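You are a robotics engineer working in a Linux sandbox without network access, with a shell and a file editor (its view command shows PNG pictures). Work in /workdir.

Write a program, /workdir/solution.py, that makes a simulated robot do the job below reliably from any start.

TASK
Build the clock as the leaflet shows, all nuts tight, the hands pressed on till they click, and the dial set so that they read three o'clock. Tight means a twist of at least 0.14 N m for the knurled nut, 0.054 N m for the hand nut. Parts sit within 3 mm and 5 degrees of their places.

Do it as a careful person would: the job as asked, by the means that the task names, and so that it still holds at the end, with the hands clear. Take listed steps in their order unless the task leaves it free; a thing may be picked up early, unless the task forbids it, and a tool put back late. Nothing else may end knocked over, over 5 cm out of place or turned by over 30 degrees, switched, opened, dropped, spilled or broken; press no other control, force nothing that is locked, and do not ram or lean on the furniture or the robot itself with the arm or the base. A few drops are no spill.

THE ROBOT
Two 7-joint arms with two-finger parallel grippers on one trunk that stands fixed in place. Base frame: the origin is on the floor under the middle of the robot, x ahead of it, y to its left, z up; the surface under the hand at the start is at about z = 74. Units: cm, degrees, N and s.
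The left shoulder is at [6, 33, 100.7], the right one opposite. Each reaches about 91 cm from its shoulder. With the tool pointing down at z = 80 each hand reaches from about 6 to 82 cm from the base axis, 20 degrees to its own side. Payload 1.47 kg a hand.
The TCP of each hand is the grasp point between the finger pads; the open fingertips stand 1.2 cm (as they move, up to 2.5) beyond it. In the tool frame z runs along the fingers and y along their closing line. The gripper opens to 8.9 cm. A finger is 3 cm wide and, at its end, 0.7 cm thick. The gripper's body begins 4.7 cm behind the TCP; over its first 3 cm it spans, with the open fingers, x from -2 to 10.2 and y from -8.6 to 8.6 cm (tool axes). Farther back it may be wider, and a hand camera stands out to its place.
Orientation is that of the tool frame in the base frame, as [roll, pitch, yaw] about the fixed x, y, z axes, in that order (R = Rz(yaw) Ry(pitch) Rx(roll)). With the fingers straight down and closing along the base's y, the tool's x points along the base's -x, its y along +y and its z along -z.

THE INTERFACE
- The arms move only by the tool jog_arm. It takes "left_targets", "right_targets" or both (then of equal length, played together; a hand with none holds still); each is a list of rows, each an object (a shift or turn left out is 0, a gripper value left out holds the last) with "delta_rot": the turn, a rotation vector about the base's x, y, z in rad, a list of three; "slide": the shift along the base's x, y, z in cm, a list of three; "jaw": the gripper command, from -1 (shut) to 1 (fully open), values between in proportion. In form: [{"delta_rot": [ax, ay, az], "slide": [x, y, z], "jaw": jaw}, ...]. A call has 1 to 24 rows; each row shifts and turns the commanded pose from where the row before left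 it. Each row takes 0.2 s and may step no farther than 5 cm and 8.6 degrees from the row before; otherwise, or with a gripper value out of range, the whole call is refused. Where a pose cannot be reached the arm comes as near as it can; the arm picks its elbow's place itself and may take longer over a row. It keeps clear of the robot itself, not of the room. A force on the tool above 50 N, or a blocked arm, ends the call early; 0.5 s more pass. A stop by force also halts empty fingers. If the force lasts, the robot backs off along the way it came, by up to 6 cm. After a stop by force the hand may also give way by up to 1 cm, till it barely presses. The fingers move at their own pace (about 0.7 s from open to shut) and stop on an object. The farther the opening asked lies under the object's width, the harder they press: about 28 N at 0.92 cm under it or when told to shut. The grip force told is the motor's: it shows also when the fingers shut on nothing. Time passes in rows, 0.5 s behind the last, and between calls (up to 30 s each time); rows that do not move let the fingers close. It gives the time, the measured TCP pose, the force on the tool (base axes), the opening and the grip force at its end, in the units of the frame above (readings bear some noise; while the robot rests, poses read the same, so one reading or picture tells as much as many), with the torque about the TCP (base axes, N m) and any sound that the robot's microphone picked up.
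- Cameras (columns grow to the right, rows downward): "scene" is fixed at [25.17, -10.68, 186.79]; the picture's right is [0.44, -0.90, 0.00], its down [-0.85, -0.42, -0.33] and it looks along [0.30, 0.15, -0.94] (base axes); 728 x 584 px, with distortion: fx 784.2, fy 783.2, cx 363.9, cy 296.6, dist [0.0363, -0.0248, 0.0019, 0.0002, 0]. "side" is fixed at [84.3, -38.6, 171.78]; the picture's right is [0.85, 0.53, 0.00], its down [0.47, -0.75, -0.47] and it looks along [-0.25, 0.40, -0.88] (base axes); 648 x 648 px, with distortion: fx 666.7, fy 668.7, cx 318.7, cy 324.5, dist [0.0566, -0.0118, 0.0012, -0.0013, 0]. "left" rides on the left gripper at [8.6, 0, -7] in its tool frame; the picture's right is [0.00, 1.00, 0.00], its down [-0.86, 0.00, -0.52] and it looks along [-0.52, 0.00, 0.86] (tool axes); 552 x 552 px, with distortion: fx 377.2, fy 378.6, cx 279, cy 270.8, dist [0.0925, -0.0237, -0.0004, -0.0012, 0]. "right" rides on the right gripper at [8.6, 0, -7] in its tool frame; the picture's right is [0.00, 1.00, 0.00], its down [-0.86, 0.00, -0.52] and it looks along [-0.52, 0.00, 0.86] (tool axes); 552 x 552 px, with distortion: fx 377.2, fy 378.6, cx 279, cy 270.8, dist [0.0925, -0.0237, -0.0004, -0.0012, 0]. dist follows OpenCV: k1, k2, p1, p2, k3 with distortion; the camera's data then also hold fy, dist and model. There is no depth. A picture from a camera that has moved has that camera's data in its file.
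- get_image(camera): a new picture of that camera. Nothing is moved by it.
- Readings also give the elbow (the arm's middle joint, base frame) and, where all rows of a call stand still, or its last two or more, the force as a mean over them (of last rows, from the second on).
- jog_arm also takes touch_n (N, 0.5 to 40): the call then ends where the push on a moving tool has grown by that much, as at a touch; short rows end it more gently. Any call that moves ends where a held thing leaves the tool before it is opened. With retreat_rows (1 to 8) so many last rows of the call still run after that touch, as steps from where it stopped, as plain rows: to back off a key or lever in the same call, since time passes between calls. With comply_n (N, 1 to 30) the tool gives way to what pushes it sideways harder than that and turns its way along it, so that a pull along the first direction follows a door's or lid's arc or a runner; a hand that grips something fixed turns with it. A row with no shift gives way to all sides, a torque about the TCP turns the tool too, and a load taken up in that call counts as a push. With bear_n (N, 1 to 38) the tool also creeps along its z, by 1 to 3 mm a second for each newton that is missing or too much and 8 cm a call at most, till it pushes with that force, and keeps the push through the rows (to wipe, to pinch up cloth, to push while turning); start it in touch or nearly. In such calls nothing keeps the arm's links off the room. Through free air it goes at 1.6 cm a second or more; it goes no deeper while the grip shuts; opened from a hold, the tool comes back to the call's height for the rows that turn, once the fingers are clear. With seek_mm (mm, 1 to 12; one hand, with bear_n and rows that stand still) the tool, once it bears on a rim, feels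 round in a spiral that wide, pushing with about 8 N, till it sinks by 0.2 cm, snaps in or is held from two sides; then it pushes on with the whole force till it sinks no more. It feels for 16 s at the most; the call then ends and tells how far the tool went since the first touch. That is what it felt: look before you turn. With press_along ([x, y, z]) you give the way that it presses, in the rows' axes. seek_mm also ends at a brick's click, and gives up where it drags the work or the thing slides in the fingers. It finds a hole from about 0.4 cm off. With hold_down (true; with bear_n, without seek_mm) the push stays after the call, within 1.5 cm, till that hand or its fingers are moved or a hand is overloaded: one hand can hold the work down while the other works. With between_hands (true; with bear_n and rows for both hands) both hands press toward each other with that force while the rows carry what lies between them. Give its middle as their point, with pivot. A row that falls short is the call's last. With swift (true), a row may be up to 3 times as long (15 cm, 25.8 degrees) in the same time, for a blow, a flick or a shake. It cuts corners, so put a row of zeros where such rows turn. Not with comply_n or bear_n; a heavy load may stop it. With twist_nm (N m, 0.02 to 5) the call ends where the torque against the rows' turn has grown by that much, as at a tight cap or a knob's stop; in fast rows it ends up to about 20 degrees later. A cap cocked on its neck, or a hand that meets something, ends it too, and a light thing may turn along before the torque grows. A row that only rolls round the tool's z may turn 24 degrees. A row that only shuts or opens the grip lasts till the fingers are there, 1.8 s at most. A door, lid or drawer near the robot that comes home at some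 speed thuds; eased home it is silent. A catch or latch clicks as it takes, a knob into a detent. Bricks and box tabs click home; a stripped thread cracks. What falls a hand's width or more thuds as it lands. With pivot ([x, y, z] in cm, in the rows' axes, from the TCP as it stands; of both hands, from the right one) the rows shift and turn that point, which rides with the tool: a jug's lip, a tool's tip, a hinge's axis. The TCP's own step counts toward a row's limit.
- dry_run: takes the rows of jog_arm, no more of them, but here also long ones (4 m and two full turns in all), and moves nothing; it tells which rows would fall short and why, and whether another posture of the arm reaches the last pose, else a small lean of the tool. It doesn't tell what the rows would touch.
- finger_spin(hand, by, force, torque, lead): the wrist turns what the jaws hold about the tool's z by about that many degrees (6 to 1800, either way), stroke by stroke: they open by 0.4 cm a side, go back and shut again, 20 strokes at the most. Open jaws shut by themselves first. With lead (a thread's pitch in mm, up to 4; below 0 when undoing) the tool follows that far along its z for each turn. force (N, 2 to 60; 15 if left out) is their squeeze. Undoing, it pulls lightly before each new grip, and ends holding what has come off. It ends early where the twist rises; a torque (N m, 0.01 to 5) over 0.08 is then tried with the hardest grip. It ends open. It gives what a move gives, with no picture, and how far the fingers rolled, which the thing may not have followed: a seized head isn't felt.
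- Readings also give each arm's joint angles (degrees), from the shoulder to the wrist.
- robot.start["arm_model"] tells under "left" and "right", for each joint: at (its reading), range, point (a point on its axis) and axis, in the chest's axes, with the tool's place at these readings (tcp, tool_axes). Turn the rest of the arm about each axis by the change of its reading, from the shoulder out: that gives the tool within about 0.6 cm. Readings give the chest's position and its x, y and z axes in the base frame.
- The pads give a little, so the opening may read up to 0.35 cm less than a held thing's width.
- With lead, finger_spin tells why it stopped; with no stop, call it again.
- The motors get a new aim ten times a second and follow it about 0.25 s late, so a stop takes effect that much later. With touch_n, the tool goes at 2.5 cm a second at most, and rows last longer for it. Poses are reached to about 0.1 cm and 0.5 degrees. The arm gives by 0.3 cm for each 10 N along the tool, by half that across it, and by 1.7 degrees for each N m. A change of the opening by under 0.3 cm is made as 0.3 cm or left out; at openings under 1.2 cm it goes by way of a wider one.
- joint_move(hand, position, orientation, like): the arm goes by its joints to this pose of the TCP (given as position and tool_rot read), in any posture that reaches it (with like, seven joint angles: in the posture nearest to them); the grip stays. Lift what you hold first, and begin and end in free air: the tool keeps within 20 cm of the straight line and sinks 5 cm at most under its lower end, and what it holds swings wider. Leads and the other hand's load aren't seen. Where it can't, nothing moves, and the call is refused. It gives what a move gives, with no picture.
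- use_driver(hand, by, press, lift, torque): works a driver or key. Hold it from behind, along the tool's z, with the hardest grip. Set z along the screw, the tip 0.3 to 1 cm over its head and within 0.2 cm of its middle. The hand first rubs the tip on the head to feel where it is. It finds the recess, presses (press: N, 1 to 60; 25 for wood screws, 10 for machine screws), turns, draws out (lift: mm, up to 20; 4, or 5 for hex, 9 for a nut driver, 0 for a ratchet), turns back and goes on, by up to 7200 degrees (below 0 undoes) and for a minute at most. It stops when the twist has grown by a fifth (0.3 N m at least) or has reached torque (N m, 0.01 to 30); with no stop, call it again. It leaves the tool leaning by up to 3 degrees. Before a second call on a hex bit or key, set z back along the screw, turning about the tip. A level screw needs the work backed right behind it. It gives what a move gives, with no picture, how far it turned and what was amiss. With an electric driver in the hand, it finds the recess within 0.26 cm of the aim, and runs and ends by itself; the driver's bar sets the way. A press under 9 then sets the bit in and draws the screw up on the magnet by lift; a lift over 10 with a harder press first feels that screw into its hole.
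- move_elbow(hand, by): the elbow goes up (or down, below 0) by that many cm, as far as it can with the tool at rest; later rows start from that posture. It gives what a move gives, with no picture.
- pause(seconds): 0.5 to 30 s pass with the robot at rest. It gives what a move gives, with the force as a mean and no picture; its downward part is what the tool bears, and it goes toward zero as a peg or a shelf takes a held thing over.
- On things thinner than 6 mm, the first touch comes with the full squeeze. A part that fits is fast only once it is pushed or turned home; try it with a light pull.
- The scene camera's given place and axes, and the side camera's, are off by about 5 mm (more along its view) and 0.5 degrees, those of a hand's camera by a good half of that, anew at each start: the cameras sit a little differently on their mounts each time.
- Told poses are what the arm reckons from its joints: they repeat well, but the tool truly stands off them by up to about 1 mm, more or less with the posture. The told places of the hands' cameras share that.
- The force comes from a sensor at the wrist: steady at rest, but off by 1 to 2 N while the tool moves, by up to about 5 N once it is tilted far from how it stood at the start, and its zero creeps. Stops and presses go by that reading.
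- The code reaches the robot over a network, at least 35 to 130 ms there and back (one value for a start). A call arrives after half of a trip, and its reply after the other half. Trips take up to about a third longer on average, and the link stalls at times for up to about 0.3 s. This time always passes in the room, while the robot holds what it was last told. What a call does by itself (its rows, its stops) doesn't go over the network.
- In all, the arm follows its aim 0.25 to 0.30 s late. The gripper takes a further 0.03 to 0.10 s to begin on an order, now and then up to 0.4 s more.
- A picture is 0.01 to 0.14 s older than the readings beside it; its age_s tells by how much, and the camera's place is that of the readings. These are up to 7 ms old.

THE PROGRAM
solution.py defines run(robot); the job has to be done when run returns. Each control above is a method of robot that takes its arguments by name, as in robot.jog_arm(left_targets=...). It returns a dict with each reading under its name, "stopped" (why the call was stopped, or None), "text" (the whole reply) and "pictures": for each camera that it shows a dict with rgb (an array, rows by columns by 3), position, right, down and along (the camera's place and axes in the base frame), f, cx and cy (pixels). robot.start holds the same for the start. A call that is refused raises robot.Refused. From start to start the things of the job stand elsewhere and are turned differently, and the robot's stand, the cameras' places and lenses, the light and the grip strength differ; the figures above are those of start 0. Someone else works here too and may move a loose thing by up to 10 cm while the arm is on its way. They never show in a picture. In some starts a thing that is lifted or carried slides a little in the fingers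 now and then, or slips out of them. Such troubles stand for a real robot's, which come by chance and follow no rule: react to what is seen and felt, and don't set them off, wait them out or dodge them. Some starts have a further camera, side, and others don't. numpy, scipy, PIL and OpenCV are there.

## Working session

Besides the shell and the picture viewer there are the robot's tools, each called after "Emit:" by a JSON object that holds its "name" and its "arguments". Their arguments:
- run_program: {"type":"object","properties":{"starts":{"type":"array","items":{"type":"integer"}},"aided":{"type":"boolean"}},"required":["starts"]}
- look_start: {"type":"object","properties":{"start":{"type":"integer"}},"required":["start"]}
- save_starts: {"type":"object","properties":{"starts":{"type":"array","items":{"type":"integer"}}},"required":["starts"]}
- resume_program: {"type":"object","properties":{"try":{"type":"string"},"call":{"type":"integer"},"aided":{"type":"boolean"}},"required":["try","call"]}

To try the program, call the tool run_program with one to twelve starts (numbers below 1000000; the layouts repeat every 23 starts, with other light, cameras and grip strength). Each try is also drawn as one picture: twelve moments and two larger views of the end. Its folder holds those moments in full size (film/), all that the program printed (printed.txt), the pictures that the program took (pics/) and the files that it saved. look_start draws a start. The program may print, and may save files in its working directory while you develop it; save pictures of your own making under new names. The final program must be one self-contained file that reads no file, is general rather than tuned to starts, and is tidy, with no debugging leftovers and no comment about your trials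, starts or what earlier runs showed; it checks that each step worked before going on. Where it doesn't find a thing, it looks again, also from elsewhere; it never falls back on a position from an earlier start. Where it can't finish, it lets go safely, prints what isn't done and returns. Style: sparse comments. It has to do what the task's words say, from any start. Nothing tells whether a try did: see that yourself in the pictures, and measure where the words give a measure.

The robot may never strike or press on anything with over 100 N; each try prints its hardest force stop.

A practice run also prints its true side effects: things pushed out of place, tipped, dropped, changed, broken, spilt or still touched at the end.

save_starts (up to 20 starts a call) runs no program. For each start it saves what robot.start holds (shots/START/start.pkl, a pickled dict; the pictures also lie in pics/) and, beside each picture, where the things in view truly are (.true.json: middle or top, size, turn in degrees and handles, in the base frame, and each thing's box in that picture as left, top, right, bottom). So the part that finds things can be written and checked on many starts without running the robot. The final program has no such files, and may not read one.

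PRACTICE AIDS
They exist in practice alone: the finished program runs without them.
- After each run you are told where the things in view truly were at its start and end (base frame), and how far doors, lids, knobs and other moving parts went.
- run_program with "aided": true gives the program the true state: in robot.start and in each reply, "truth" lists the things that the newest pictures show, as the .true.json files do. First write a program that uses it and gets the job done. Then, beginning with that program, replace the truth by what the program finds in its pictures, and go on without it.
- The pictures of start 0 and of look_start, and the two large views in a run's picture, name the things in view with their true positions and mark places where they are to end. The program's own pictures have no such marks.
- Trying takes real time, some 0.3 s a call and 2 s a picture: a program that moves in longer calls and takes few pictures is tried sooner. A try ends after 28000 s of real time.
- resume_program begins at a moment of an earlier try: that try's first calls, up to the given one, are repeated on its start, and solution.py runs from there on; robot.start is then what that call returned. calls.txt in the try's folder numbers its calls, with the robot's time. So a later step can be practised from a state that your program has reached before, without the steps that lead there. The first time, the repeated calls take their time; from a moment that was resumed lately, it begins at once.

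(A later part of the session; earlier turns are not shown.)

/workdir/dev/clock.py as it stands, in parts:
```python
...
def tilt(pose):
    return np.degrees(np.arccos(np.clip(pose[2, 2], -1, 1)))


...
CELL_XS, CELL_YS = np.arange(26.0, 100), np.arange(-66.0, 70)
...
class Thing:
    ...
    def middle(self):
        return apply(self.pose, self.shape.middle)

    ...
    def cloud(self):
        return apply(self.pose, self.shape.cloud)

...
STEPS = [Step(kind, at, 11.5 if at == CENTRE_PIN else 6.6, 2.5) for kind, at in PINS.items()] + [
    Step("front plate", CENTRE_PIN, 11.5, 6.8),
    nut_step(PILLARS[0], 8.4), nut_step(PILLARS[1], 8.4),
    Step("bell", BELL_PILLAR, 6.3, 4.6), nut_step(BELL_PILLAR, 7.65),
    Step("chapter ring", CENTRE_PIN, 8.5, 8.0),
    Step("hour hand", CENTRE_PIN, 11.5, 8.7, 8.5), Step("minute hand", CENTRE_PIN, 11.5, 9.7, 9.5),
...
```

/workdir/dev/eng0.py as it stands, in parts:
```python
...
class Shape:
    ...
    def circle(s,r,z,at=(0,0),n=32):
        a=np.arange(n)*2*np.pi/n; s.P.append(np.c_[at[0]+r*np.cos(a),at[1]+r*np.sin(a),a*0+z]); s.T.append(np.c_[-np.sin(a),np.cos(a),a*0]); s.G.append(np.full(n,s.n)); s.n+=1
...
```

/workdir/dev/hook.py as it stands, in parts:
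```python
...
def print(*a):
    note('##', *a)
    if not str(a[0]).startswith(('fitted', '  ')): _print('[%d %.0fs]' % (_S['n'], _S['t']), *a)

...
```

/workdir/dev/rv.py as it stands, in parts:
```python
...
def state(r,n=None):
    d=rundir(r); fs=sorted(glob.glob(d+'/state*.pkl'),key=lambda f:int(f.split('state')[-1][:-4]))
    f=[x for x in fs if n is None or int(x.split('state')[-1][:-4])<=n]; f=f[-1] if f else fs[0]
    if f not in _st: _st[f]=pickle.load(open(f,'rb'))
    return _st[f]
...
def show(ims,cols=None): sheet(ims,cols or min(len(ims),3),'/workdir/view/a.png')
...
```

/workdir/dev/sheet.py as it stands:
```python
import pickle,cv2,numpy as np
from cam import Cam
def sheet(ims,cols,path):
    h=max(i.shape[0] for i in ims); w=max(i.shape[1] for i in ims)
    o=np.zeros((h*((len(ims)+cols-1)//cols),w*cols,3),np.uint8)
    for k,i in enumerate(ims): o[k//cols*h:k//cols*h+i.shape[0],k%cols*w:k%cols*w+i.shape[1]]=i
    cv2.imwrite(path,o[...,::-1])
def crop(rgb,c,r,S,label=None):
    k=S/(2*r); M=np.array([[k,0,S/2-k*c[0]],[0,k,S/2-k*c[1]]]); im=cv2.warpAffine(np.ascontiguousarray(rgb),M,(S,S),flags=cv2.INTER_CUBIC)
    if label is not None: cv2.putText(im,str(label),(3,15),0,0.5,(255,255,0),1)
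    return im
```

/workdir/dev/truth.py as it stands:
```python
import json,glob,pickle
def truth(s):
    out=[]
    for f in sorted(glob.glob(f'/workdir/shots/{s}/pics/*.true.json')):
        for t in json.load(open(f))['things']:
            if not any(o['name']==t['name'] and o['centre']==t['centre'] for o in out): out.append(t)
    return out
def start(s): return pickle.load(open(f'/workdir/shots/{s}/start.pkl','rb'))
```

Emit:
{"name": "run_program", "arguments": {"starts": [46,48,51,58,50,52], "aided": true}}

```text
start 46: the program ran to its end; ended at 636 s after 435 calls; force stops 0; side effects: none; picture: runs/014_start46/film.png
truly, at the start (base frame, cm): clock plinth middle [57.6, 6.3, 79.7], turned -91.0 degrees; spring barrel middle [64.1, 54.3, 76.1], turned -141.0 degrees; centre wheel middle [41.7, 37.5, 77.1], turned -121.0 degrees; copper wheel middle [44.0, 13.1, 76.1], turned -89.0 degrees; escape wheel middle [64.1, 29.0, 76.1], turned -151.0 degrees; clock anchor middle [72.6, 54.0, 76.1], turned -81.0 degrees; front plate middle [71.4, -2.4, 74.8], turned -100.0 degrees; chapter ring middle [67.5, -21.4, 75.5], turned -131.0 degrees; clock bell middle [71.9, 12.7, 74.9], turned -38.0 degrees; knurled nut middle [74.2, 22.5, 74.6], turned 59.0 degrees; knurled nut middle [50.4, -39.2, 74.6], turned 80.0 degrees; hour hand middle [72.0, 31.4, 74.5], turned 134.0 degrees; minute hand middle [59.0, 24.7, 74.5], turned -8.0 degrees; hand nut middle [54.5, -31.0, 74.5], turned 37.0 degrees; knurled nut middle [59.6, -35.7, 74.6], turned -17.0 degrees; plate rest middle [50.1, -18.5, 74.7], turned -90.0 degrees
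truly, at the end (base frame, cm): clock plinth middle [57.6, 6.3, 79.7], turned -91.0 degrees; spring barrel middle [56.2, 9.8, 78.6], turned -72.0 degrees; centre wheel middle [56.1, 6.3, 78.6], turned 127.0 degrees; copper wheel middle [54.1, 4.2, 78.6], turned -158.0 degrees; escape wheel middle [55.1, 1.6, 78.6], turned 149.0 degrees; clock anchor middle [57.6, 1.6, 78.6], turned -91.0 degrees; front plate middle [56.1, 6.3, 81.6], turned -91.0 degrees; chapter ring middle [56.1, 6.4, 82.1], turned -90.0 degrees; clock bell middle [62.3, 15.0, 79.5], turned 22.0 degrees; knurled nut middle [56.0, -1.5, 82.4], turned 48.0 degrees; knurled nut middle [56.2, 14.1, 82.4], turned 158.0 degrees; hour hand middle [56.1, 4.8, 83.0], turned -89.0 degrees; minute hand middle [58.5, 6.3, 84.0], turned -91.0 degrees; hand nut middle [56.1, 6.3, 85.6], turned 76.0 degrees; knurled nut middle [62.2, 15.0, 81.6], turned 83.0 degrees; wheel board middle [47.1, 37.8, 75.2], turned -88.0 degrees
truly, parts that move: casket lid turns from 0 (shut) to 100 (open) degrees: -0 at the start, -0 to -0 on the way, -0 at the end
[435 636s] the clock is built
calls 435 pics 117 sim 636s cpu 32s mem 226MB

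start 48: the program ran to its end; ended at 1109 s after 673 calls; force stops 0; side effects: none; picture: runs/014_start48/film.png
truly, at the start (base frame, cm): clock plinth middle [57.6, 3.5, 79.7], turned -90.0 degrees; spring barrel middle [68.9, 21.3, 76.1], turned -95.0 degrees; centre wheel middle [70.4, 43.7, 76.1], turned 28.0 degrees; copper wheel middle [42.9, -6.9, 76.1], turned -16.0 degrees; escape wheel middle [73.0, 36.4, 76.1], turned -153.0 degrees; clock anchor middle [66.9, 34.7, 76.1], turned -113.0 degrees; front plate middle [42.7, -38.4, 75.6], turned 116.0 degrees; chapter ring middle [68.4, -28.2, 75.5], turned -120.0 degrees; clock bell middle [39.2, 8.8, 74.9], turned -12.0 degrees; knurled nut middle [69.7, -5.3, 74.6], turned -21.0 degrees; knurled nut middle [42.5, 3.2, 74.6], turned 161.0 degrees; hour hand middle [45.9, 10.0, 74.5], turned -75.0 degrees; minute hand middle [39.7, 42.6, 74.5], turned 8.0 degrees; hand nut middle [65.1, -12.8, 74.5], turned -142.0 degrees; knurled nut middle [34.2, -10.5, 74.6], turned 5.0 degrees; plate rest middle [47.5, -28.1, 74.7], turned -104.0 degrees
truly, at the end (base frame, cm): clock plinth middle [57.5, 3.5, 79.7], turned -90.0 degrees; spring barrel middle [56.0, 7.0, 78.6], turned -50.0 degrees; centre wheel middle [56.0, 3.5, 78.6], turned -103.0 degrees; copper wheel middle [54.0, 1.3, 78.6], turned 34.0 degrees; escape wheel middle [55.2, -1.2, 78.6], turned 167.0 degrees; clock anchor middle [57.6, -1.2, 78.6], turned -91.0 degrees; front plate middle [56.1, 3.5, 81.6], turned 90.0 degrees; chapter ring middle [68.4, -28.2, 75.5], turned -120.0 degrees; clock bell middle [62.1, 12.4, 79.5], turned 19.0 degrees; knurled nut middle [56.1, -4.3, 82.4], turned -33.0 degrees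; knurled nut middle [56.0, 11.3, 82.4], turned 131.0 degrees; hour hand middle [45.9, 10.0, 74.5], turned -75.0 degrees; minute hand middle [39.7, 42.6, 74.5], turned 8.0 degrees; hand nut middle [65.1, -12.8, 74.5], turned -142.0 degrees; knurled nut middle [34.2, -10.5, 74.6], turned 5.0 degrees; plate rest middle [47.6, -28.1, 74.7], turned -104.0 degrees
truly, parts that move: casket lid turns from 0 (shut) to 100 (open) degrees: -0 at the start, -0 to -0 on the way, -0 at the end
[94 186s] setback: the barrel does not go onto its pin
[193 356s] setback: the copper wheel cannot be grasped where it lies
[232 411s] setback: the right arm did not get through: stopped in row 7 (right hand): the held thing left the tool; the commanded pose is now the measured one
[236 417s] setback: the copper wheel is not in the fingers
[266 454s] setback: the copper wheel cannot be grasped where it lies
[412 686s] setback: the knurled nut cannot be grasped where it lies
[527 868s] setback: the bell is not on its pin
[562 922s] setback: the bell is not where it was seen
[597 978s] setback: the bell is not where it was seen
[634 1043s] setback: the bell cannot be grasped where it lies
[669 1098s] setback: the bell cannot be grasped where it lies
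[673 1109s] not done: bell, knurled nut, chapter ring, hour hand, minute hand, hand nut
calls 673 pics 210 sim 1109s cpu 104s mem 246MB

start 51: the program ran to its end; ended at 750 s after 464 calls; force stops 0; side effects: none; picture: runs/014_start51/film.png
truly, at the start (base frame, cm): clock plinth middle [62.6, 8.5, 79.7], turned -90.0 degrees; spring barrel middle [68.2, 50.9, 76.1], turned 61.0 degrees; centre wheel middle [91.4, 36.0, 76.1], turned -140.0 degrees; copper wheel middle [53.9, 43.0, 77.1], turned -130.0 degrees; escape wheel middle [72.1, 30.9, 76.1], turned 31.0 degrees; clock anchor middle [47.2, 12.4, 76.1], turned -23.0 degrees; front plate middle [68.3, -37.1, 74.8], turned -39.0 degrees; chapter ring middle [71.2, -19.1, 75.5], turned -98.0 degrees; clock bell middle [76.1, 42.3, 74.9], turned 166.0 degrees; knurled nut middle [71.9, 36.5, 74.6], turned -24.0 degrees; knurled nut middle [62.2, -9.2, 74.6], turned 149.0 degrees; hour hand middle [79.5, 34.7, 74.5], turned 125.0 degrees; minute hand middle [78.5, 15.5, 74.5], turned -94.0 degrees; hand nut middle [75.2, 25.6, 74.5], turned -125.0 degrees; knurled nut middle [45.2, 0.6, 74.6], turned 62.0 degrees; wheel board middle [58.6, 34.4, 75.2], turned -98.0 degrees
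truly, at the end (base frame, cm): clock plinth middle [62.6, 8.5, 79.7], turned -90.0 degrees; spring barrel middle [61.1, 12.0, 78.6], turned 131.0 degrees; centre wheel middle [61.1, 8.5, 78.6], turned -69.0 degrees; copper wheel middle [59.1, 6.3, 78.6], turned -63.0 degrees; escape wheel middle [60.2, 3.9, 78.6], turned -17.0 degrees; clock anchor middle [62.7, 3.9, 78.6], turned -91.0 degrees; front plate middle [61.2, 8.5, 81.6], turned -90.0 degrees; chapter ring middle [71.2, -19.1, 75.5], turned -98.0 degrees; clock bell middle [67.2, 17.3, 79.5], turned 156.0 degrees; knurled nut middle [13.5, 11.7, 5.2], turned -54.0 degrees; knurled nut middle [61.1, 16.3, 82.4], turned -135.0 degrees; hour hand middle [79.5, 34.7, 74.5], turned 125.0 degrees; minute hand middle [78.5, 15.5, 74.5], turned -94.0 degrees; hand nut middle [75.2, 25.6, 74.5], turned -125.0 degrees; knurled nut middle [61.1, 0.7, 82.4], turned 82.0 degrees; wheel board middle [58.6, 34.4, 75.2], turned -98.0 degrees
truly, parts that move: casket lid turns from 0 (shut) to 100 (open) degrees: -0 at the start, -0 to -0 on the way, -0 at the end
[356 607s] setback: the knurled nut is not on its pin
[386 645s] setback: the knurled nut cannot be grasped where it lies
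[412 679s] setback: the knurled nut cannot be grasped where it lies
[438 713s] setback: the knurled nut cannot be grasped where it lies
[464 750s] setback: the knurled nut cannot be grasped where it lies
[464 750s] not done: knurled nut, chapter ring, hour hand, minute hand, hand nut
calls 464 pics 136 sim 750s cpu 50s mem 231MB

start 58: the program ran to its end; ended at 268 s after 179 calls; force stops 0; side effects: clock anchor is still touched; picture: runs/014_start58/film.png
truly, at the start (base frame, cm): clock plinth middle [56.1, 1.0, 79.7], turned -94.0 degrees; spring barrel middle [80.2, 36.4, 76.1], turned -81.0 degrees; centre wheel middle [57.8, 50.1, 76.1], turned -179.0 degrees; copper wheel middle [70.1, 8.3, 76.1], turned 31.0 degrees; escape wheel middle [38.4, 41.4, 76.1], turned 136.0 degrees; clock anchor middle [56.4, 27.2, 77.1], turned -52.0 degrees; front plate middle [63.5, -43.5, 74.8], turned -15.0 degrees; chapter ring middle [64.4, -22.7, 75.5], turned -124.0 degrees; clock bell middle [58.3, 35.0, 75.9], turned -7.0 degrees; knurled nut middle [44.5, 16.2, 74.6], turned 128.0 degrees; knurled nut middle [71.7, -6.0, 74.6], turned -142.0 degrees; hour hand middle [34.8, 23.7, 74.5], turned -57.0 degrees; minute hand middle [75.1, 30.3, 74.5], turned 68.0 degrees; hand nut middle [44.1, -14.9, 74.5], turned -14.0 degrees; knurled nut middle [70.7, -34.8, 74.6], turned 14.0 degrees; plate rest middle [50.1, -23.5, 74.7], turned -90.0 degrees
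truly, at the end (base frame, cm): clock plinth middle [56.1, 1.0, 79.7], turned -94.0 degrees; spring barrel middle [54.9, 4.6, 78.6], turned -156.0 degrees; centre wheel middle [54.6, 1.1, 78.6], turned 48.0 degrees; copper wheel middle [52.5, -0.9, 78.6], turned -44.0 degrees; escape wheel middle [53.4, -3.5, 78.6], turned 63.0 degrees; clock anchor middle [53.9, 30.2, 80.1], turned -127.0 degrees; front plate middle [63.5, -43.5, 74.8], turned -15.0 degrees; chapter ring middle [64.4, -22.7, 75.5], turned -124.0 degrees; clock bell middle [58.3, 35.0, 75.9], turned -7.0 degrees; knurled nut middle [44.5, 16.2, 74.6], turned 128.0 degrees; knurled nut middle [71.7, -6.0, 74.6], turned -142.0 degrees; hour hand middle [34.8, 23.7, 74.5], turned -57.0 degrees; minute hand middle [75.1, 30.3, 74.5], turned 68.0 degrees; hand nut middle [44.1, -14.9, 74.5], turned -14.0 degrees; knurled nut middle [70.7, -34.8, 74.6], turned 14.0 degrees; wheel board middle [57.4, 31.7, 75.2], turned -92.0 degrees
truly, parts that move: casket lid turns from 0 (shut) to 100 (open) degrees: -0 at the start, -0 to -0 on the way, -0 at the end
[138 213s] setback: the anchor is not in the fingers
[179 268s] setback: there is no room to put the anchor down
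[179 268s] setback: there is no room to put the anchor down
[179 268s] setback: there is no room to put the anchor down
[179 268s] setback: there is no room to put the anchor down
Traceback (most recent call last):
  File "solution.py", line 1658, in run
    job.build()
    ~~~~~~~~~^^
  File "solution.py", line 1565, in build
    self.recover(self.todo[0])
    ~~~~~~~~~~~~^^^^^^^^^^^^^^
  File "solution.py", line 1543, in recover
    self.set_down(arm, step)
    ~~~~~~~~~~~~~^^^^^^^^^^^
  File "solution.py", line 1379, in set_down
    raise Setback(f"there is no room to put the {step.kind} down")
<run_path>.Setback: there is no room to put the anchor down

calls 179 pics 59 sim 268s cpu 27s mem 251MB

start 50: the program ran to its end; ended at 1052 s after 688 calls; force stops 0; side effects: none; picture: runs/014_start50/film.png
truly, at the start (base frame, cm): clock plinth middle [63.7, -2.5, 79.7], turned -95.0 degrees; spring barrel middle [54.0, 39.4, 76.6], turned 108.0 degrees; centre wheel middle [74.7, 18.3, 76.1], turned -175.0 degrees; copper wheel middle [47.6, 0.4, 76.1], turned -84.0 degrees; escape wheel middle [74.9, 32.4, 76.1], turned -9.0 degrees; clock anchor middle [62.0, 16.2, 77.1], turned -121.0 degrees; front plate middle [67.2, -50.9, 74.8], turned 73.0 degrees; chapter ring middle [68.3, -26.5, 75.5], turned -113.0 degrees; clock bell middle [50.3, 9.5, 74.9], turned 22.0 degrees; knurled nut middle [65.3, 48.0, 74.6], turned 176.0 degrees; knurled nut middle [52.1, -15.2, 74.6], turned -124.0 degrees; hour hand middle [80.5, 28.2, 74.5], turned -121.0 degrees; minute hand middle [36.3, 10.9, 74.5], turned 154.0 degrees; hand nut middle [77.2, -15.6, 74.5], turned -103.0 degrees; knurled nut middle [63.7, -43.7, 74.6], turned -143.0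 degrees; plate rest middle [55.1, -28.5, 74.7], turned -90.0 degrees
truly, at the end (base frame, cm): clock plinth middle [63.7, -2.5, 79.7], turned -95.0 degrees; centre wheel middle [62.3, -2.3, 78.6], turned 90.0 degrees; copper wheel middle [60.0, -4.4, 78.6], turned 27.0 degrees; escape wheel middle [60.9, -6.9, 78.6], turned -49.0 degrees; clock anchor middle [63.4, -7.1, 78.6], turned -96.0 degrees; front plate middle [62.2, -2.3, 81.6], turned 85.0 degrees; chapter ring middle [62.4, -2.2, 82.5], turned -91.0 degrees; clock bell middle [69.0, 5.9, 79.5], turned 6.0 degrees; knurled nut middle [69.0, 5.9, 81.6], turned 150.0 degrees; knurled nut middle [61.5, -10.1, 82.4], turned -60.0 degrees; hour hand middle [62.1, -4.0, 83.1], turned -95.0 degrees; minute hand middle [64.6, -2.6, 84.4], turned -96.0 degrees; hand nut middle [62.2, -2.4, 85.6], turned -119.0 degrees; knurled nut middle [62.9, 5.4, 82.4], turned -67.0 degrees; plate rest middle [55.1, -28.5, 74.7], turned -90.0 degrees; wheel board middle [60.2, 26.6, 75.2], turned -92.0 degrees
truly, parts that move: casket lid turns from 0 (shut) to 100 (open) degrees: -0 at the start, -0 to -0 on the way, -0 at the end
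[187 279s] setback: the right arm did not get through: stopped in row 4 (right hand): the held thing left the tool; the commanded pose is now the measured one
[191 287s] setback: the front plate is not in the fingers
[287 458s] setback: the front plate does not go onto its pin
[574 895s] setback: the left arm did not get through: stopped (left hand): the held thing left the tool; the commanded pose is now the measured one
[577 899s] setback: the minute hand is not in the fingers
[688 1052s] the clock is built
calls 688 pics 187 sim 1052s cpu 56s mem 245MB

start 52: the program ran to its end; ended at 544 s after 312 calls; force stops 0; side effects: clock plate is still touched; picture: runs/014_start52/film.png
truly, at the start (base frame, cm): clock plinth middle [46.3, 6.6, 79.7], turned -80.0 degrees; spring barrel middle [63.8, 57.9, 76.1], turned 1.0 degrees; centre wheel middle [60.9, 5.8, 76.1], turned -2.0 degrees; copper wheel middle [73.6, 30.3, 76.1], turned -9.0 degrees; escape wheel middle [43.2, 28.3, 76.1], turned -79.0 degrees; clock anchor middle [38.5, 39.2, 76.1], turned 94.0 degrees; front plate middle [50.4, -30.8, 75.8], turned 135.0 degrees; chapter ring middle [62.6, -20.5, 75.5], turned -91.0 degrees; clock bell middle [70.0, 10.9, 74.9], turned 100.0 degrees; knurled nut middle [72.4, 18.6, 74.6], turned -35.0 degrees; knurled nut middle [60.7, -9.5, 74.6], turned -91.0 degrees; hour hand middle [78.9, 44.3, 74.5], turned -143.0 degrees; minute hand middle [79.5, 37.4, 74.5], turned 152.0 degrees; hand nut middle [73.2, -19.1, 74.5], turned -50.0 degrees; knurled nut middle [60.7, -1.2, 74.6], turned 92.0 degrees; wheel board middle [56.1, 36.0, 75.2], turned -90.0 degrees
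truly, at the end (base frame, cm): clock plinth middle [46.3, 6.6, 79.7], turned -79.0 degrees; spring barrel middle [44.1, 9.8, 78.6], turned 66.0 degrees; centre wheel middle [44.8, 6.4, 78.6], turned -65.0 degrees; copper wheel middle [43.3, 3.9, 78.6], turned -100.0 degrees; escape wheel middle [44.8, 1.6, 78.6], turned -167.0 degrees; clock anchor middle [47.2, 2.1, 78.6], turned -80.0 degrees; front plate middle [44.8, 6.3, 86.9], turned 101.0 degrees; chapter ring middle [62.6, -20.5, 75.5], turned -91.0 degrees; clock bell middle [70.0, 10.9, 74.9], turned 100.0 degrees; knurled nut middle [72.4, 18.6, 74.6], turned -35.0 degrees; knurled nut middle [60.7, -9.5, 74.6], turned -91.0 degrees; hour hand middle [78.9, 44.3, 74.5], turned -143.0 degrees; minute hand middle [79.5, 37.4, 74.5], turned 152.0 degrees; hand nut middle [73.2, -19.1, 74.5], turned -50.0 degrees; knurled nut middle [60.7, -1.2, 74.6], turned 92.0 degrees; wheel board middle [56.1, 36.0, 75.2], turned -90.0 degrees
truly, parts that move: casket lid turns from 0 (shut) to 100 (open) degrees: -0 at the start, -0 to -0 on the way, -0 at the end
[143 262s] setback: the left arm did not get through: stopped in row 7 (left hand): the held thing left the tool; the commanded pose is now the measured one
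[147 270s] setback: the escape wheel is not in the fingers
[312 544s] setback: the front plate does not go onto its pin
[312 544s] setback: there is no room to put the front plate down
[312 544s] setback: there is no room to put the front plate down
[312 544s] setback: there is no room to put the front plate down
[312 544s] setback: there is no room to put the front plate down
Traceback (most recent call last):
  File "solution.py", line 1658, in run
    job.build()
    ~~~~~~~~~^^
  File "solution.py", line 1565, in build
    self.recover(self.todo[0])
    ~~~~~~~~~~~~^^^^^^^^^^^^^^
  File "solution.py", line 1543, in recover
    self.set_down(arm, step)
    ~~~~~~~~~~~~~^^^^^^^^^^^
  File "solution.py", line 1379, in set_down
    raise Setback(f"there is no room to put the {step.kind} down")
<run_path>.Setback: there is no room to put the front plate down

calls 312 pics 76 sim 544s cpu 28s mem 220MB
```

```bash
cd /workdir/runs; cat > /workdir/dev/g.sh <<'EOF'
#!/bin/bash
# compact in-hand report
for r in "$@"; do echo "-- $r"; awk '/^   \.[0-9]+ pic/{n=$1} /^===/{printf "\n%s %s: ",$2,$3} /^gauge/{match($0,/err \[[^]]*\]/); printf " G%s%s",n,substr($0,RSTART+4,RLENGTH-4)} /^recheck/{match($0,/ d\[[^]]*\]/); d=substr($0,RSTART+2,RLENGTH-2); match($0,/err .*tilt [0-9]+/); e=substr($0,RSTART+4,RLENGTH-4); gsub(/true tilt /,"t",e); gsub(/ y-?0.0/,"",e); printf " %s%s",n,e} /^lower/{printf " L%s%s",substr($2,1,1),$4} /^## setback/{printf " SB"}' $r/trace.txt | sed 's/\[ */[/g; s/ *\]/]/g; s/  */ /g; s/0\././g'; echo; done
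EOF
chmod +x /workdir/dev/g.sh; /workdir/dev/g.sh 014_start48 014_start52 014_start50
```

```text
-- 014_start48

barrel (call: G.37[.08 .04 .04] .39[.02 .02 .01] t0 .43[-.01 .06 .04] t0 .46[.02 .11 .59] t0 LF.64 .60[-.01 .12 .56] t0 .63[-.05 .08 .63] t0 LF.62 .77[-.03 .08 .61] t0 .80[-. .06 .55] t0 LF.63 .94[.03 .08 .55] t0 SB .98[.07 .04 .64] t0
barrel (call: G.139[.23 .11 .04] .141[.24 .08 .05] t0 .145[.12 .21 .01] t0 .148[.03 .17 .08] t0 LT.24
centre wheel: G.176[-.03 .04 .03] .178[.02 .05 .01] t1 .182[-.01 .04 -.02] t1 .185[.02 .01 .05] t0 LT.02
copper wheel: SB
copper wheel: G.231[.24 .04 .07] SB SB
copper wheel: SB
copper wheel: G.301[.2 -.03 .03] .303[.14 -. .] t1 .307[.08 .1 .07] t1 .310[.06 .03 .06] t1 LT.20
escape wheel: G.329[-.06 .02 .01] .331[-.05 .01 -.01] t1 .335[.01 .09 .03] t1 .338[-.07 .07 .06] t1 LT.04
anchor (call: G.355[.01 -.01 .06] .357[.01 .02 .04] y-.3 t1 .361[.02 -.02 .03] y2.2 t1 .364[.01 -.04 .02] y2.2 t1 LT.09
front plate: G.389[.05 -.06 -.04] .391[.08 -.1 -.07] y-.6 t17 .395[.15 -.08 -.07] y.2 t1 .398[.06 -.07 -.04] y.2 t1 LT.22
knurled nut: SB
knurled nut: G.451[.15 .09 .06] .453[.14 .13 .02] t0 .457[.12 .12 .09] t0 .460[.12 .16 .1] t0 LT.18
knurled nut: G.477[.03 .14 .06] .479[.07 .15 .14] t0 .483[.1 .15 .11] t0 .486[.13 .09 .07] t0 LT.27
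bell (call: G.512[.01 .04 .04] .514[.02 .01 .03] t0 .518[.03 .06 .01] t0 .521[.06 .03 .03] t0 LT.21 SB
bell (call: SB
bell (call: SB
bell (call: SB
bell (call: SB
-- 014_start52

barrel (call: G.37[.14 .16 .03] .39[.21 .11 .] t1 .43[. .33 .11] t1 .46[.02 .34 .11] t0 LT.30
centre wheel: G.72[.25 -.02 .06] .74[.23 -.01 .1] t0 .78[-.06 -.24 .16] t0 .81[-.02 -.23 .08] t0 LT.31
copper wheel: G.106[.23 .01 .] .108[.22 .03 .03] t0 .112[-.01 -.07 .11] t1 .115[-.1 -.11 .12] t1 LT.28
escape wheel: G.142[.1 .04 .03] SB SB
escape wheel: G.186[.14 .06 .03] .188[.13 -.03 -.01] t1 .192[.06 -.04 -.05] t0 .195[-.03 .02 -.02] t1 LT.20
anchor (call: G.212[.06 . .02] .214[.15 .01 .01] y.1 t1 .218[-.14 .06 -.06] y-.2 t1 .221[-.14 .1 -.08] y-.7 t1 LT.15
front plate: G.255[. -.13 .03] .257[-.06 -.08 .01] y.7 t6 .261[. -.12 .45] t1 .264[-.04 -.13 .42] y.5 t0 LF.51 .278[-.01 -.05 .46] y-.3 t0 .281[.02 -.09 .5] y-.3 t0 LF.51 .295[.02 -.11 .51] y-.3 t0 .298[.01 -.1 .52] y-.3 t0 LF.53 .312[.03 -.07 .56] y-.5 t0 SB SB SB SB SB
-- 014_start50

barrel (call: G.37[.11 .01 -.05] .39[.08 -.01 -.09] t15 .43[.07 -.08 -.02] t4 .46[.09 -.15 .01] t4 LT-.04
centre wheel: G.62[.13 -.03 .1] .64[.16 -.01 .05] t1 .68[.04 -.09 .07] t1 .71[.05 -.11 .05] t1 LT.10
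copper wheel: G.88[.06 -.01 -.02] .90[-. -. -.02] t0 .94[.02 -.11 -.02] t0 .97[.05 -.07 -.02] t0 LT-.04
escape wheel: G.113[. -.08 -.01] .115[.01 -.13 .02] t1 .119[-.05 .01 .01] t1 .122[.05 -.08 -.01] t1 LT-.04
anchor (call: G.138[.12 .04 .05] .140[.03 .04 .06] y2.4 t1 .144[.03 -.03 -.03] y1.8 t1 G.159[-.1 -.06 .02] .161[-.11 -.07 .05] y-.3 t1 .165[-.16 -.01 .03] y.3 t1 .168[-.12 -.12 .01] y.3 t1 LT.13
front plate: G.184[-.19 .01 .07] .186[-.21 -.01 .01] y-.6 t0 SB SB
front plate: G.230[-.19 -.05 .04] .232[-.15 -.04 .02] y-.7 t1 .236[-.17 . .43] y-1.0 t0 .239[-.16 -.02 .52] y-.5 t1 LF.56 .253[-.18 .02 .46] t0 .256[-.14 -. .42] y-.6 t0 LF.59 .270[-.1 . .5] y.3 t0 .273[-.15 -.02 .5] t1 LF.57 .287[-.07 -.02 .47] t0 SB .291[-.08 .01 .49] y.1 t0
front plate: G.332[-.08 -.01 -.07] .334[-.11 .02 -.02] y.5 t0 .338[-.08 -.05 -.03] y.4 t0 .341[-.1 -.07 -.03] y-.1 t0 LT.06
knurled nut: G.357[-.21 .03 -.05] .359[-.15 .04 -.04] t1 .363[-.14 -.06 -.11] t0 .366[-.2 -.03 -.11] t0 LT-.02
knurled nut: G.385[-.14 -. .] .387[-.19 -.02 -.02] t0 .391[-.18 .01 -.05] t0 .394[-.07 -.05 -.08] t0 LT.17
bell (call: G.411[.04 -.02 .1] .413[.09 -.02 .12] t0 .417[.06 -.02 .15] t0 .420[.11 -.07 .11] t0 LT.04
knurled nut: G.436[.04 -.08 .02] .438[.03 -.1 .01] t1 .442[.08 -.04 -.02] t1 .445[.03 -.04 -.01] t1 LT-.01
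chapter ring: G.462[-.19 -. .04] .464[-.16 -.01 .04] y.3 t0 .468[-.13 -.01 .03] y.2 t0 .471[-.15 -.01 .05] y.1 t0 LT.21
hour hand: G.490[.07 -.03 -.02] .492[.03 .01 -.07] y1.8 t0 .496[.02 -.01 -.05] y1.9 t0 G.510[-.02 -.1 .16] .512[.01 -.16 .18] y.3 t0 .516[.09 -.21 .17] y.4 t2 .519[.09 -.15 .14] y.9 t2 LT.06
minute hand: G.570[.01 -.19 .24] .572[.01 -.2 .36] y.8 t2 SB SB
minute hand: G.616[-.05 . -.] .618[-.13 -.04 .01] y.4 t1 .622[-.21 -.09 -.02] y.1 t0 .625[-.19 -.06 -.04] y.1 t0 LT.11
hand nut: G.651[-.18 .03 -.02] .653[-.17 .04 .06] t0 .657[-.08 -.02 .01] t0 G.671[-.15 -.01 -.09] .673[-.18 -.03 -.03] t0 .677[-.15 -.04 -.02] t0 .680[-.15 -.08 -.04] t0 LT.08
```

```bash
cd /workdir/runs; cat > /workdir/dev/tr.sh <<'EOF'
#!/bin/bash
# tr.sh run from to : trace lines between two call numbers
awk -v a=$2 -v b=$3 '/^   \.[0-9]+ /{n=substr($1,2)+0} n>=a&&n<=b' /workdir/runs/$1/trace.txt | grep -v '^   s0\|^$\| pic ' | sed "s/ J\[[^]]*\]//; s/'//g; s/\[ */[/g; s/ *\]/]/g; s/  */ /g; s/([0-9.]*s)//" | cut -c1-${4:-150}
EOF
chmod +x /workdir/dev/tr.sh; T=/workdir/dev/tr.sh; $T 014_start51 334 356; echo; $T 014_start58 134 139; $T 014_start58 167 180
```

```text
 .334 578s jog_a l8 p[72.12 36.45 87.72] F[0.3 0.1 0.2] w8.90 
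track: True s0.73 knurled nut at [71.99 36.46 74.] y0 t0 | err [0.09 -0.04 0.] y0.0 true tilt 0 foot 74.0
 .336 580s jog_a l4 p[72.1 36.51 81.36] F[0. 0.2 -0.3] w3.65 
track: True s0.75 knurled nut at [72.01 36.46 74.] y0 t0 | err [0.11 -0.04 0.] y0.0 true tilt 0 foot 74.0
 .338 582s jog_a l2 p[72.1 36.41 80.41] F[0.3 0. 0.3] w3.65 
 .339 585s jog_a l9 {touch_n: 7} p[71.97 36.45 76.71] F[0.1 0. 0.1] w3.65 
 .340 586s jog_a l1 p[72. 36.43 76.8] F[0.2 0.1 0.] w2.18 
gauge: s0.72 inhand [0.05 -0.01 2.72] lean 0.0 knurled nut at [71.99 36.45 73.88] y-0 t0 | err [0.08 -0.05 -0.12] y0.0 true tilt 0 foot 74.0
 .342 588s jog_a l7 p[72.08 36.55 80.86] F[0. 0. 0.] w2.18 
recheck: s0.65 d[-0.02 0.] knurled nut at [72.07 36.53 77.95] y-0 t0 | err [0.07 -0.07 -0.15] y0.0 true tilt 0 foot 78.1
 .344 591s jog_a l10 p[69.92 36.43 97.2] F[0.4 0.3 0.] w2.18 
 .345 593s joint l0 p[57.96 -0.47 97.03] F[0.2 0. 0.] w2.18 
 .346 595s jog_a l6 p[58. -0.42 89.26] F[-0.3 -0.2 0.] w2.18 
recheck: s0.70 d[-0.03 -0.] knurled nut at [57.97 -0.43 86.35] y-10 t0 | err [-0.03 -0.03 -0.15] y0.0 true tilt 1 foot 86.5
track_plinth: moved 0.99 s0.80 plinth at [62.48 8.46 74.78] y90 t0 | err [-0.12 -0.04 0.83] y-180.0 true tilt 0 foot 74.0
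 .348 596s jog_a l2 p[58.01 -0.3 90.36] F[0.3 -0.1 -0.5] w2.18 
 .349 599s jog_a l9 {touch_n: 6} p[58.01 -0.33 86.11] F[0. 0.5 -0.5] w2.18 
recheck: s0.71 d[-0.03 -0.] knurled nut at [58. -0.32 83.2] y-10 t0 | err [0. -0.02 -0.1] y0.0 true tilt 1 foot 83.3
track_plinth: moved 0.68 s0.72 plinth at [62.42 8.47 75.43] y90 t0 | err [-0.18 -0.03 1.48] y179.9 true tilt 0 foot 74.0
 .351 601s jog_a l6 p[57.89 -0.39 86.19] F[0.1 -0.4 0.] w2.18 
 .352 603s jog_a l7 {comply_n: 2, bear_n: 4} p[57.88 -0.38 84.84] F[0. 0.2 0.] w2.18 
lower: True dz -0.33
## rolled 0 skipped
 .353 604s jog_a l1 p[57.88 -0.38 84.84] F[0.1 0.2 0.3] w3.07 
 .354 606s jog_a l5 p[57.91 -0.36 86.87] F[0. -0.2 0.1] w3.07 HEARD thud
 .355 607s jog_a l3 p[57.84 -0.34 91.1] F[0. 0. 0.1] w4.48 
track_plinth: moved 1.15 s0.78 plinth at [62.51 8.48 74.31] y90 t0 | err [-0.09 -0.02 0.36] y-179.9 true tilt 0 foot 74.0
inspect: None
## setback: the knurled nut is not on its pin

track: True s0.70 anchor at [56.74 27.5 75.] y-52 t0 | err [-0.01 0.02 0.] y0.3 true tilt 0 foot 75.0
 .135 209s jog_a l2 p[56.78 27.42 84.16] F[0.2 -0.2 0.2] w2.74 
 .136 212s jog_a l9 {touch_n: 7} p[56.77 27.45 80.61] F[0.2 -0.2 0.1] w2.74 
 .137 213s jog_a l1 p[56.76 27.45 80.62] F[0.1 -0.2 0.4] w0.00 
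## setback: the anchor is not in the fingers
 .139 214s jog_a l1 p[56.76 27.45 80.62] F[0.2 -0.1 0.3] w1.00 
 .168 246s joint r0 p[38.18 -47. 99.59] F[-0.3 0.5 0.5] w8.88 
survey: 
=== anchor (call 168, 246s, cpu 24)
plan_pick: cost 10.7 left pitch 78
 .169 257s joint l0 p[57.25 27.73 97.] F[0. -0.1 0.1] w8.88 
 .170 259s jog_a l6 p[57.27 27.79 88.85] F[0.1 0. 0.4] w8.88 
track: True s0.41 anchor at [51.89 31.22 75.85] y-146 t91 | err [-0.11 0.18 0.01] y-20.4 true tilt 86 foot 74.2
 .172 261s jog_a l5 p[57.59 28.35 81.98] F[0.3 0. 0.2] w2.66 
track: True s0.44 anchor at [52.13 31.28 75.61] y-146 t85 | err [0.02 0.15 0.01] y-19.8 true tilt 86 foot 74.2
 .174 262s jog_a l3 p[56.66 28.25 81.36] F[0.2 0.1 0.4] w2.66 
 .175 264s jog_a l9 {touch_n: 7} p[56.27 28.35 77.88] F[0.2 -0.1 0.5] w2.66 
 .176 266s jog_a l1 p[56.27 28.34 77.89] F[0.3 -0.1 0.4] w1.26 
gauge: s0.50 inhand [-4.69 0.07 2.42] lean 83.7 anchor at [52.14 31.09 76.08] y-144 t91 | err [0.08 -0.04 0.28] y-17.2 true tilt 86 foot 74.2
 .178 268s jog_a l7 p[56.28 28.38 81.89] F[0.3 0.1 -0.2] w1.26 
recheck: s0.51 d[0. -0.01] anchor at [52.17 31.18 80.06] y-144 t90 | err [0.11 -0.06 0.26] y-17.2 true tilt 86 foot 78.2
## setback: there is no room to put the anchor down
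## setback: there is no room to put the anchor down
## setback: there is no room to put the anchor down
## setback: there is no room to put the anchor down
Traceback (most recent call last):
 File "solution.py", line 1658, in run
 job.build()
 ~~~~~~~~~^^
 File "solution.py", line 1565, in build
 self.recover(self.todo[0])
 ~~~~~~~~~~~~^^^^^^^^^^^^^^
 File "solution.py", line 1543, in recover
 self.set_down(arm, step)
 ~~~~~~~~~~~~~^^^^^^^^^^^
 File "solution.py", line 1379, in set_down
 raise Setback(f"there is no room to put the {step.kind} down")
<run_path>.Setback: there is no room to put the anchor down
```

```bash
cd /workdir/runs; T=/workdir/dev/tr.sh; $T 014_start50 466 482 170; grep -h '^inspect' 014_*/trace.txt | awk '{print $4,$7,$8,$2}' | sed 's/ at / /' | awk '{k=$2; a[k]=a[k]" "$NF"/"$1} END{for(k in a) print k,a[k]}'; $T 014_start48 522 527
```

```text
 .466 718s joint r0 p[57.84 -2.06 96.95] F[0. 0.2 -0.6] w2.60 
 .467 719s jog_a r6 p[57.85 -2.09 88.87] F[0.1 0.1 -0.4] w2.60 
recheck: s0.48 d[0.02 0.03] chapter ring at [62.27 -2.51 86.78] y-95 t0 | err [-0.13 -0.01 0.03] y0.2 true tilt 0 foot 86.7
track_plinth: moved 0.42 s0.51 plinth at [63.61 -2.33 73.98] y-95 t0 | err [-0.09 0.17 0.03] y0.1 true tilt 0 foot 74.0
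 .469 721s jog_a r2 p[57.72 -1.73 88.72] F[0.1 -0.3 -0.2] w2.60 
 .470 723s jog_a r7 {touch_n: 6} p[57.72 -1.71 85.41] F[0.1 0.4 -0.3] w2.60 
recheck: s0.50 d[0.02 -0.] chapter ring at [62.15 -2.1 83.3] y-95 t0 | err [-0.15 -0.01 0.05] y0.1 true tilt 0 foot 83.2
track_plinth: moved 0.21 s0.58 plinth at [63.69 -2.47 73.89] y-95 t0 | err [-0.01 0.03 -0.06] y-0.0 true tilt 0 foot 74.0
 .472 725s jog_a r5 p[57.72 -1.86 84.73] F[0.2 0.2 -0.4] w2.60 
 .473 726s jog_a r6 {comply_n: 2, bear_n: 4} p[57.78 -1.87 84.59] F[0.2 0.9 3.2] w2.56 
 .474 738s jog_a r3 {seek_mm: 3, bear_n: 4} p[57.86 -1.85 84.08] F[1.7 0.5 0.7] w2.56 STOP stopped in row 3 (right hand): it sank and bears again, or is held from two sid
 {the right tool went since the first touch: [0.06, 0.04, -0.52], stopped in row 3 (right hand): it sank and bears again, or is held from two sides; the commanded pose is
 .475 740s jog_a r4 {comply_n: 2, bear_n: 4} p[57.9 -1.84 84.06] F[0. -0.9 3.6] w2.56 
lower: True dz 0.21
 .476 741s jog_a r1 p[57.86 -1.83 83.86] F[0.3 -0.2 0.] w3.48 
 .477 742s jog_a r5 p[57.83 -1.87 85.89] F[0.1 0. 0.3] w3.48 
 .478 743s jog_a r3 p[57.84 -1.87 88.62] F[0.1 -0.1 -0.2] w4.49 
track_plinth: moved 0.14 s0.32 plinth at [63.69 -2.44 73.9] y-94 t0 | err [-0.01 0.06 -0.05] y0.6 true tilt 0 foot 74.0
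inspect: s0.27 dz -0.10 yaw 0.7 chapter ring at [62.25 -2.32 81.8] y-94 t0 | err [-0.25 -0.12 -0.45] y-3.7 true tilt 13 foot 80.5
## fitted the chapter ring
=== hour hand (call 479, 743s, cpu 44)
plan_pick: cost 8.7 left pitch 10
 .480 746s jog_a r6 p[57.88 -1.86 96.98] F[0.2 -0.3 0.2] w4.49 
 .481 748s joint r0 p[38.13 -47.03 99.53] F[-0.1 -0.3 0.3] w4.49 
 .482 751s joint l0 p[69.86 30.51 96.99] F[-0.2 -0.1 -1.2] w4.49 
  None/None None/None
escape  s0.46/0.02 s0.46/0.05 s0.44/0.14 s0.48/0.18 s0.46/-0.00 s0.44/0.09
bell  s0.26/0.15 s0.30/0.25 s0.14/0.35
barrel  s0.42/0.13 s0.41/0.04 s0.38/0.05 s0.38/0.07 s0.42/0.17 s0.36/0.02
front  s0.55/-0.00 s0.52/-0.07 s0.57/-0.01 s0.51/-0.03
hand  s0.61/0.57 s0.64/0.55
hour  s0.71/-0.05 s0.71/0.03 s0.38/0.71 s0.64/-0.01 s0.62/-0.29 s0.65/0.06
anchor  s0.69/0.04 s0.65/0.05 s0.66/0.08 s0.67/0.06 s0.67/0.14 s0.68/0.05 s0.71/0.08 s0.71/0.17 s0.72/0.12
chapter  s0.74/0.06 s0.27/-0.10
centre  s0.21/-0.01 s0.23/-0.03 s0.20/-0.03 s0.31/0.10 s0.23/-0.07 s0.22/-0.06
knurled  s0.37/0.65 s0.43/0.65 s0.65/0.54 s0.57/0.48 s0.39/0.62 s0.57/0.55 s0.49/0.69 s0.64/0.43 s0.63/0.42 s0.43/0.57
copper  s0.58/0.22 s0.61/0.06 s0.58/0.26 s0.58/0.14 s0.57/0.20 s0.55/0.23
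minute  s0.67/0.11 s0.65/0.11 s0.63/0.06 s0.63/0.26
 .522 861s jog_a l4 p[62.16 12.3 83.06] F[1. -0.7 -0.2] w4.79 
 .523 864s jog_a l13 {comply_n: 2, bear_n: 4} p[62.05 12.33 81.29] F[0.3 -0.5 -0.4] w4.79 
lower: True dz 0.21
 .524 865s jog_a l1 p[62.06 12.32 81.29] F[0.6 -0.4 0.] w5.68 
 .525 867s jog_a l5 p[62.03 12.33 83.34] F[0.7 -0.4 0.1] w5.68 
 .526 868s jog_a l4 p[62.08 12.38 89.42] F[0.4 -0.4 0.4] w5.68 
track_plinth: moved 31.58 s0.44 plinth at [57.58 3.5 73.92] y90 t0 | err [0.08 0. -0.03] y-179.7 true tilt 0 foot 74.0
inspect: None
## setback: the bell is not on its pin
```

```bash
cd /workdir/dev; cat >> rv.py <<'EOF'
import truth as TR
def unplain(v):
    if isinstance(v,list): return [unplain(x) for x in v]
    if isinstance(v,tuple) and v and isinstance(v[0],str) and v[0]=='@':
        o=object.__new__(globals()[v[1]]); o.__dict__.update({k:unplain(x) for k,x in v[2].items()}); return o
    return v
def job(r,n=None):
    st=state(r,n); j=object.__new__(Job); j.__dict__.update({k:unplain(v) for k,v in st.items()}); j.arms=[object.__new__(Arm) for _ in range(2)]
    j.todo=STEPS[-len(j.todo):]
    for a,d in zip(j.arms,st['arms']): a.__dict__.update(d)
    return j
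def topmap(j,k=6):
    im=np.zeros((len(CELL_XS)*k,len(CELL_YS)*k,3),np.uint8); im[...,1]=cv2.resize(j.ground.bare.reshape(len(CELL_XS),-1).astype(np.uint8)*70,None,fx=k,fy=k,interpolation=0)
    def put(c,col):
        for p in c: cv2.circle(im,(int((p[1]-CELL_YS[0]+.5)*k),int((p[0]-CELL_XS[0]+.5)*k)),1,col(p),-1)
    put(j.ground.cloud,lambda p:(255,int(min(255,(p[2]-74)*12)),0))
    for t in [j.plinth]+j.loose: put(t.cloud(),lambda p:(90,140,255))
    return np.ascontiguousarray(im[::-1,::-1])
EOF
cat > q.py <<'EOF'
from rv import *
ims=[]
for n in (193,412):
    j=job(48,n); print([(t.kind[:6],t.middle.round(),round(tilt(t.pose))) for t in j.loose if t.kind==j.todo[0].kind]); ims.append(topmap(j))
show(ims,2)
EOF
python q.py; grep -A3 '=== copper\|=== knurled' ../runs/014_start48/trace.txt | grep '===\|plan_p\|setback' | head -20
```

```text
[('copper', array([43., -7., 76.]), 177)]
[('knurle', array([70., -5., 75.]), 0), ('knurle', array([43.,  3., 75.]), 0), ('knurle', array([ 34., -11.,  75.]), 0)]
=== copper wheel (call 193, 356s, cpu 25)
plan_pick(0.1s): cost inf None pitch None
## setback: the copper wheel cannot be grasped where it lies
=== copper wheel (call 222, 390s, cpu 33)
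plan_pick(0.3s): cost 2.1 right pitch 0
=== copper wheel (call 266, 454s, cpu 43)
plan_pick(0.1s): cost inf None pitch None
## setback: the copper wheel cannot be grasped where it lies
=== copper wheel (call 292, 492s, cpu 50)
plan_pick(0.3s): cost 2.1 right pitch 0
=== knurled nut (call 406, 677s, cpu 56)
plan_pick(0.3s): cost 0.0 right pitch 0
plan_pick(0.5s): cost 0.0 right pitch 0
plan_pick(0.3s): cost 0.0 right pitch 0
=== knurled nut (call 442, 722s, cpu 63)
plan_pick(0.5s): cost 0.2 right pitch 0
plan_pick(0.3s): cost 0.2 right pitch 0
plan_pick(0.3s): cost 0.2 right pitch 0
=== knurled nut (call 467, 763s, cpu 65)
plan_pick(0.5s): cost 0.0 right pitch 0
```

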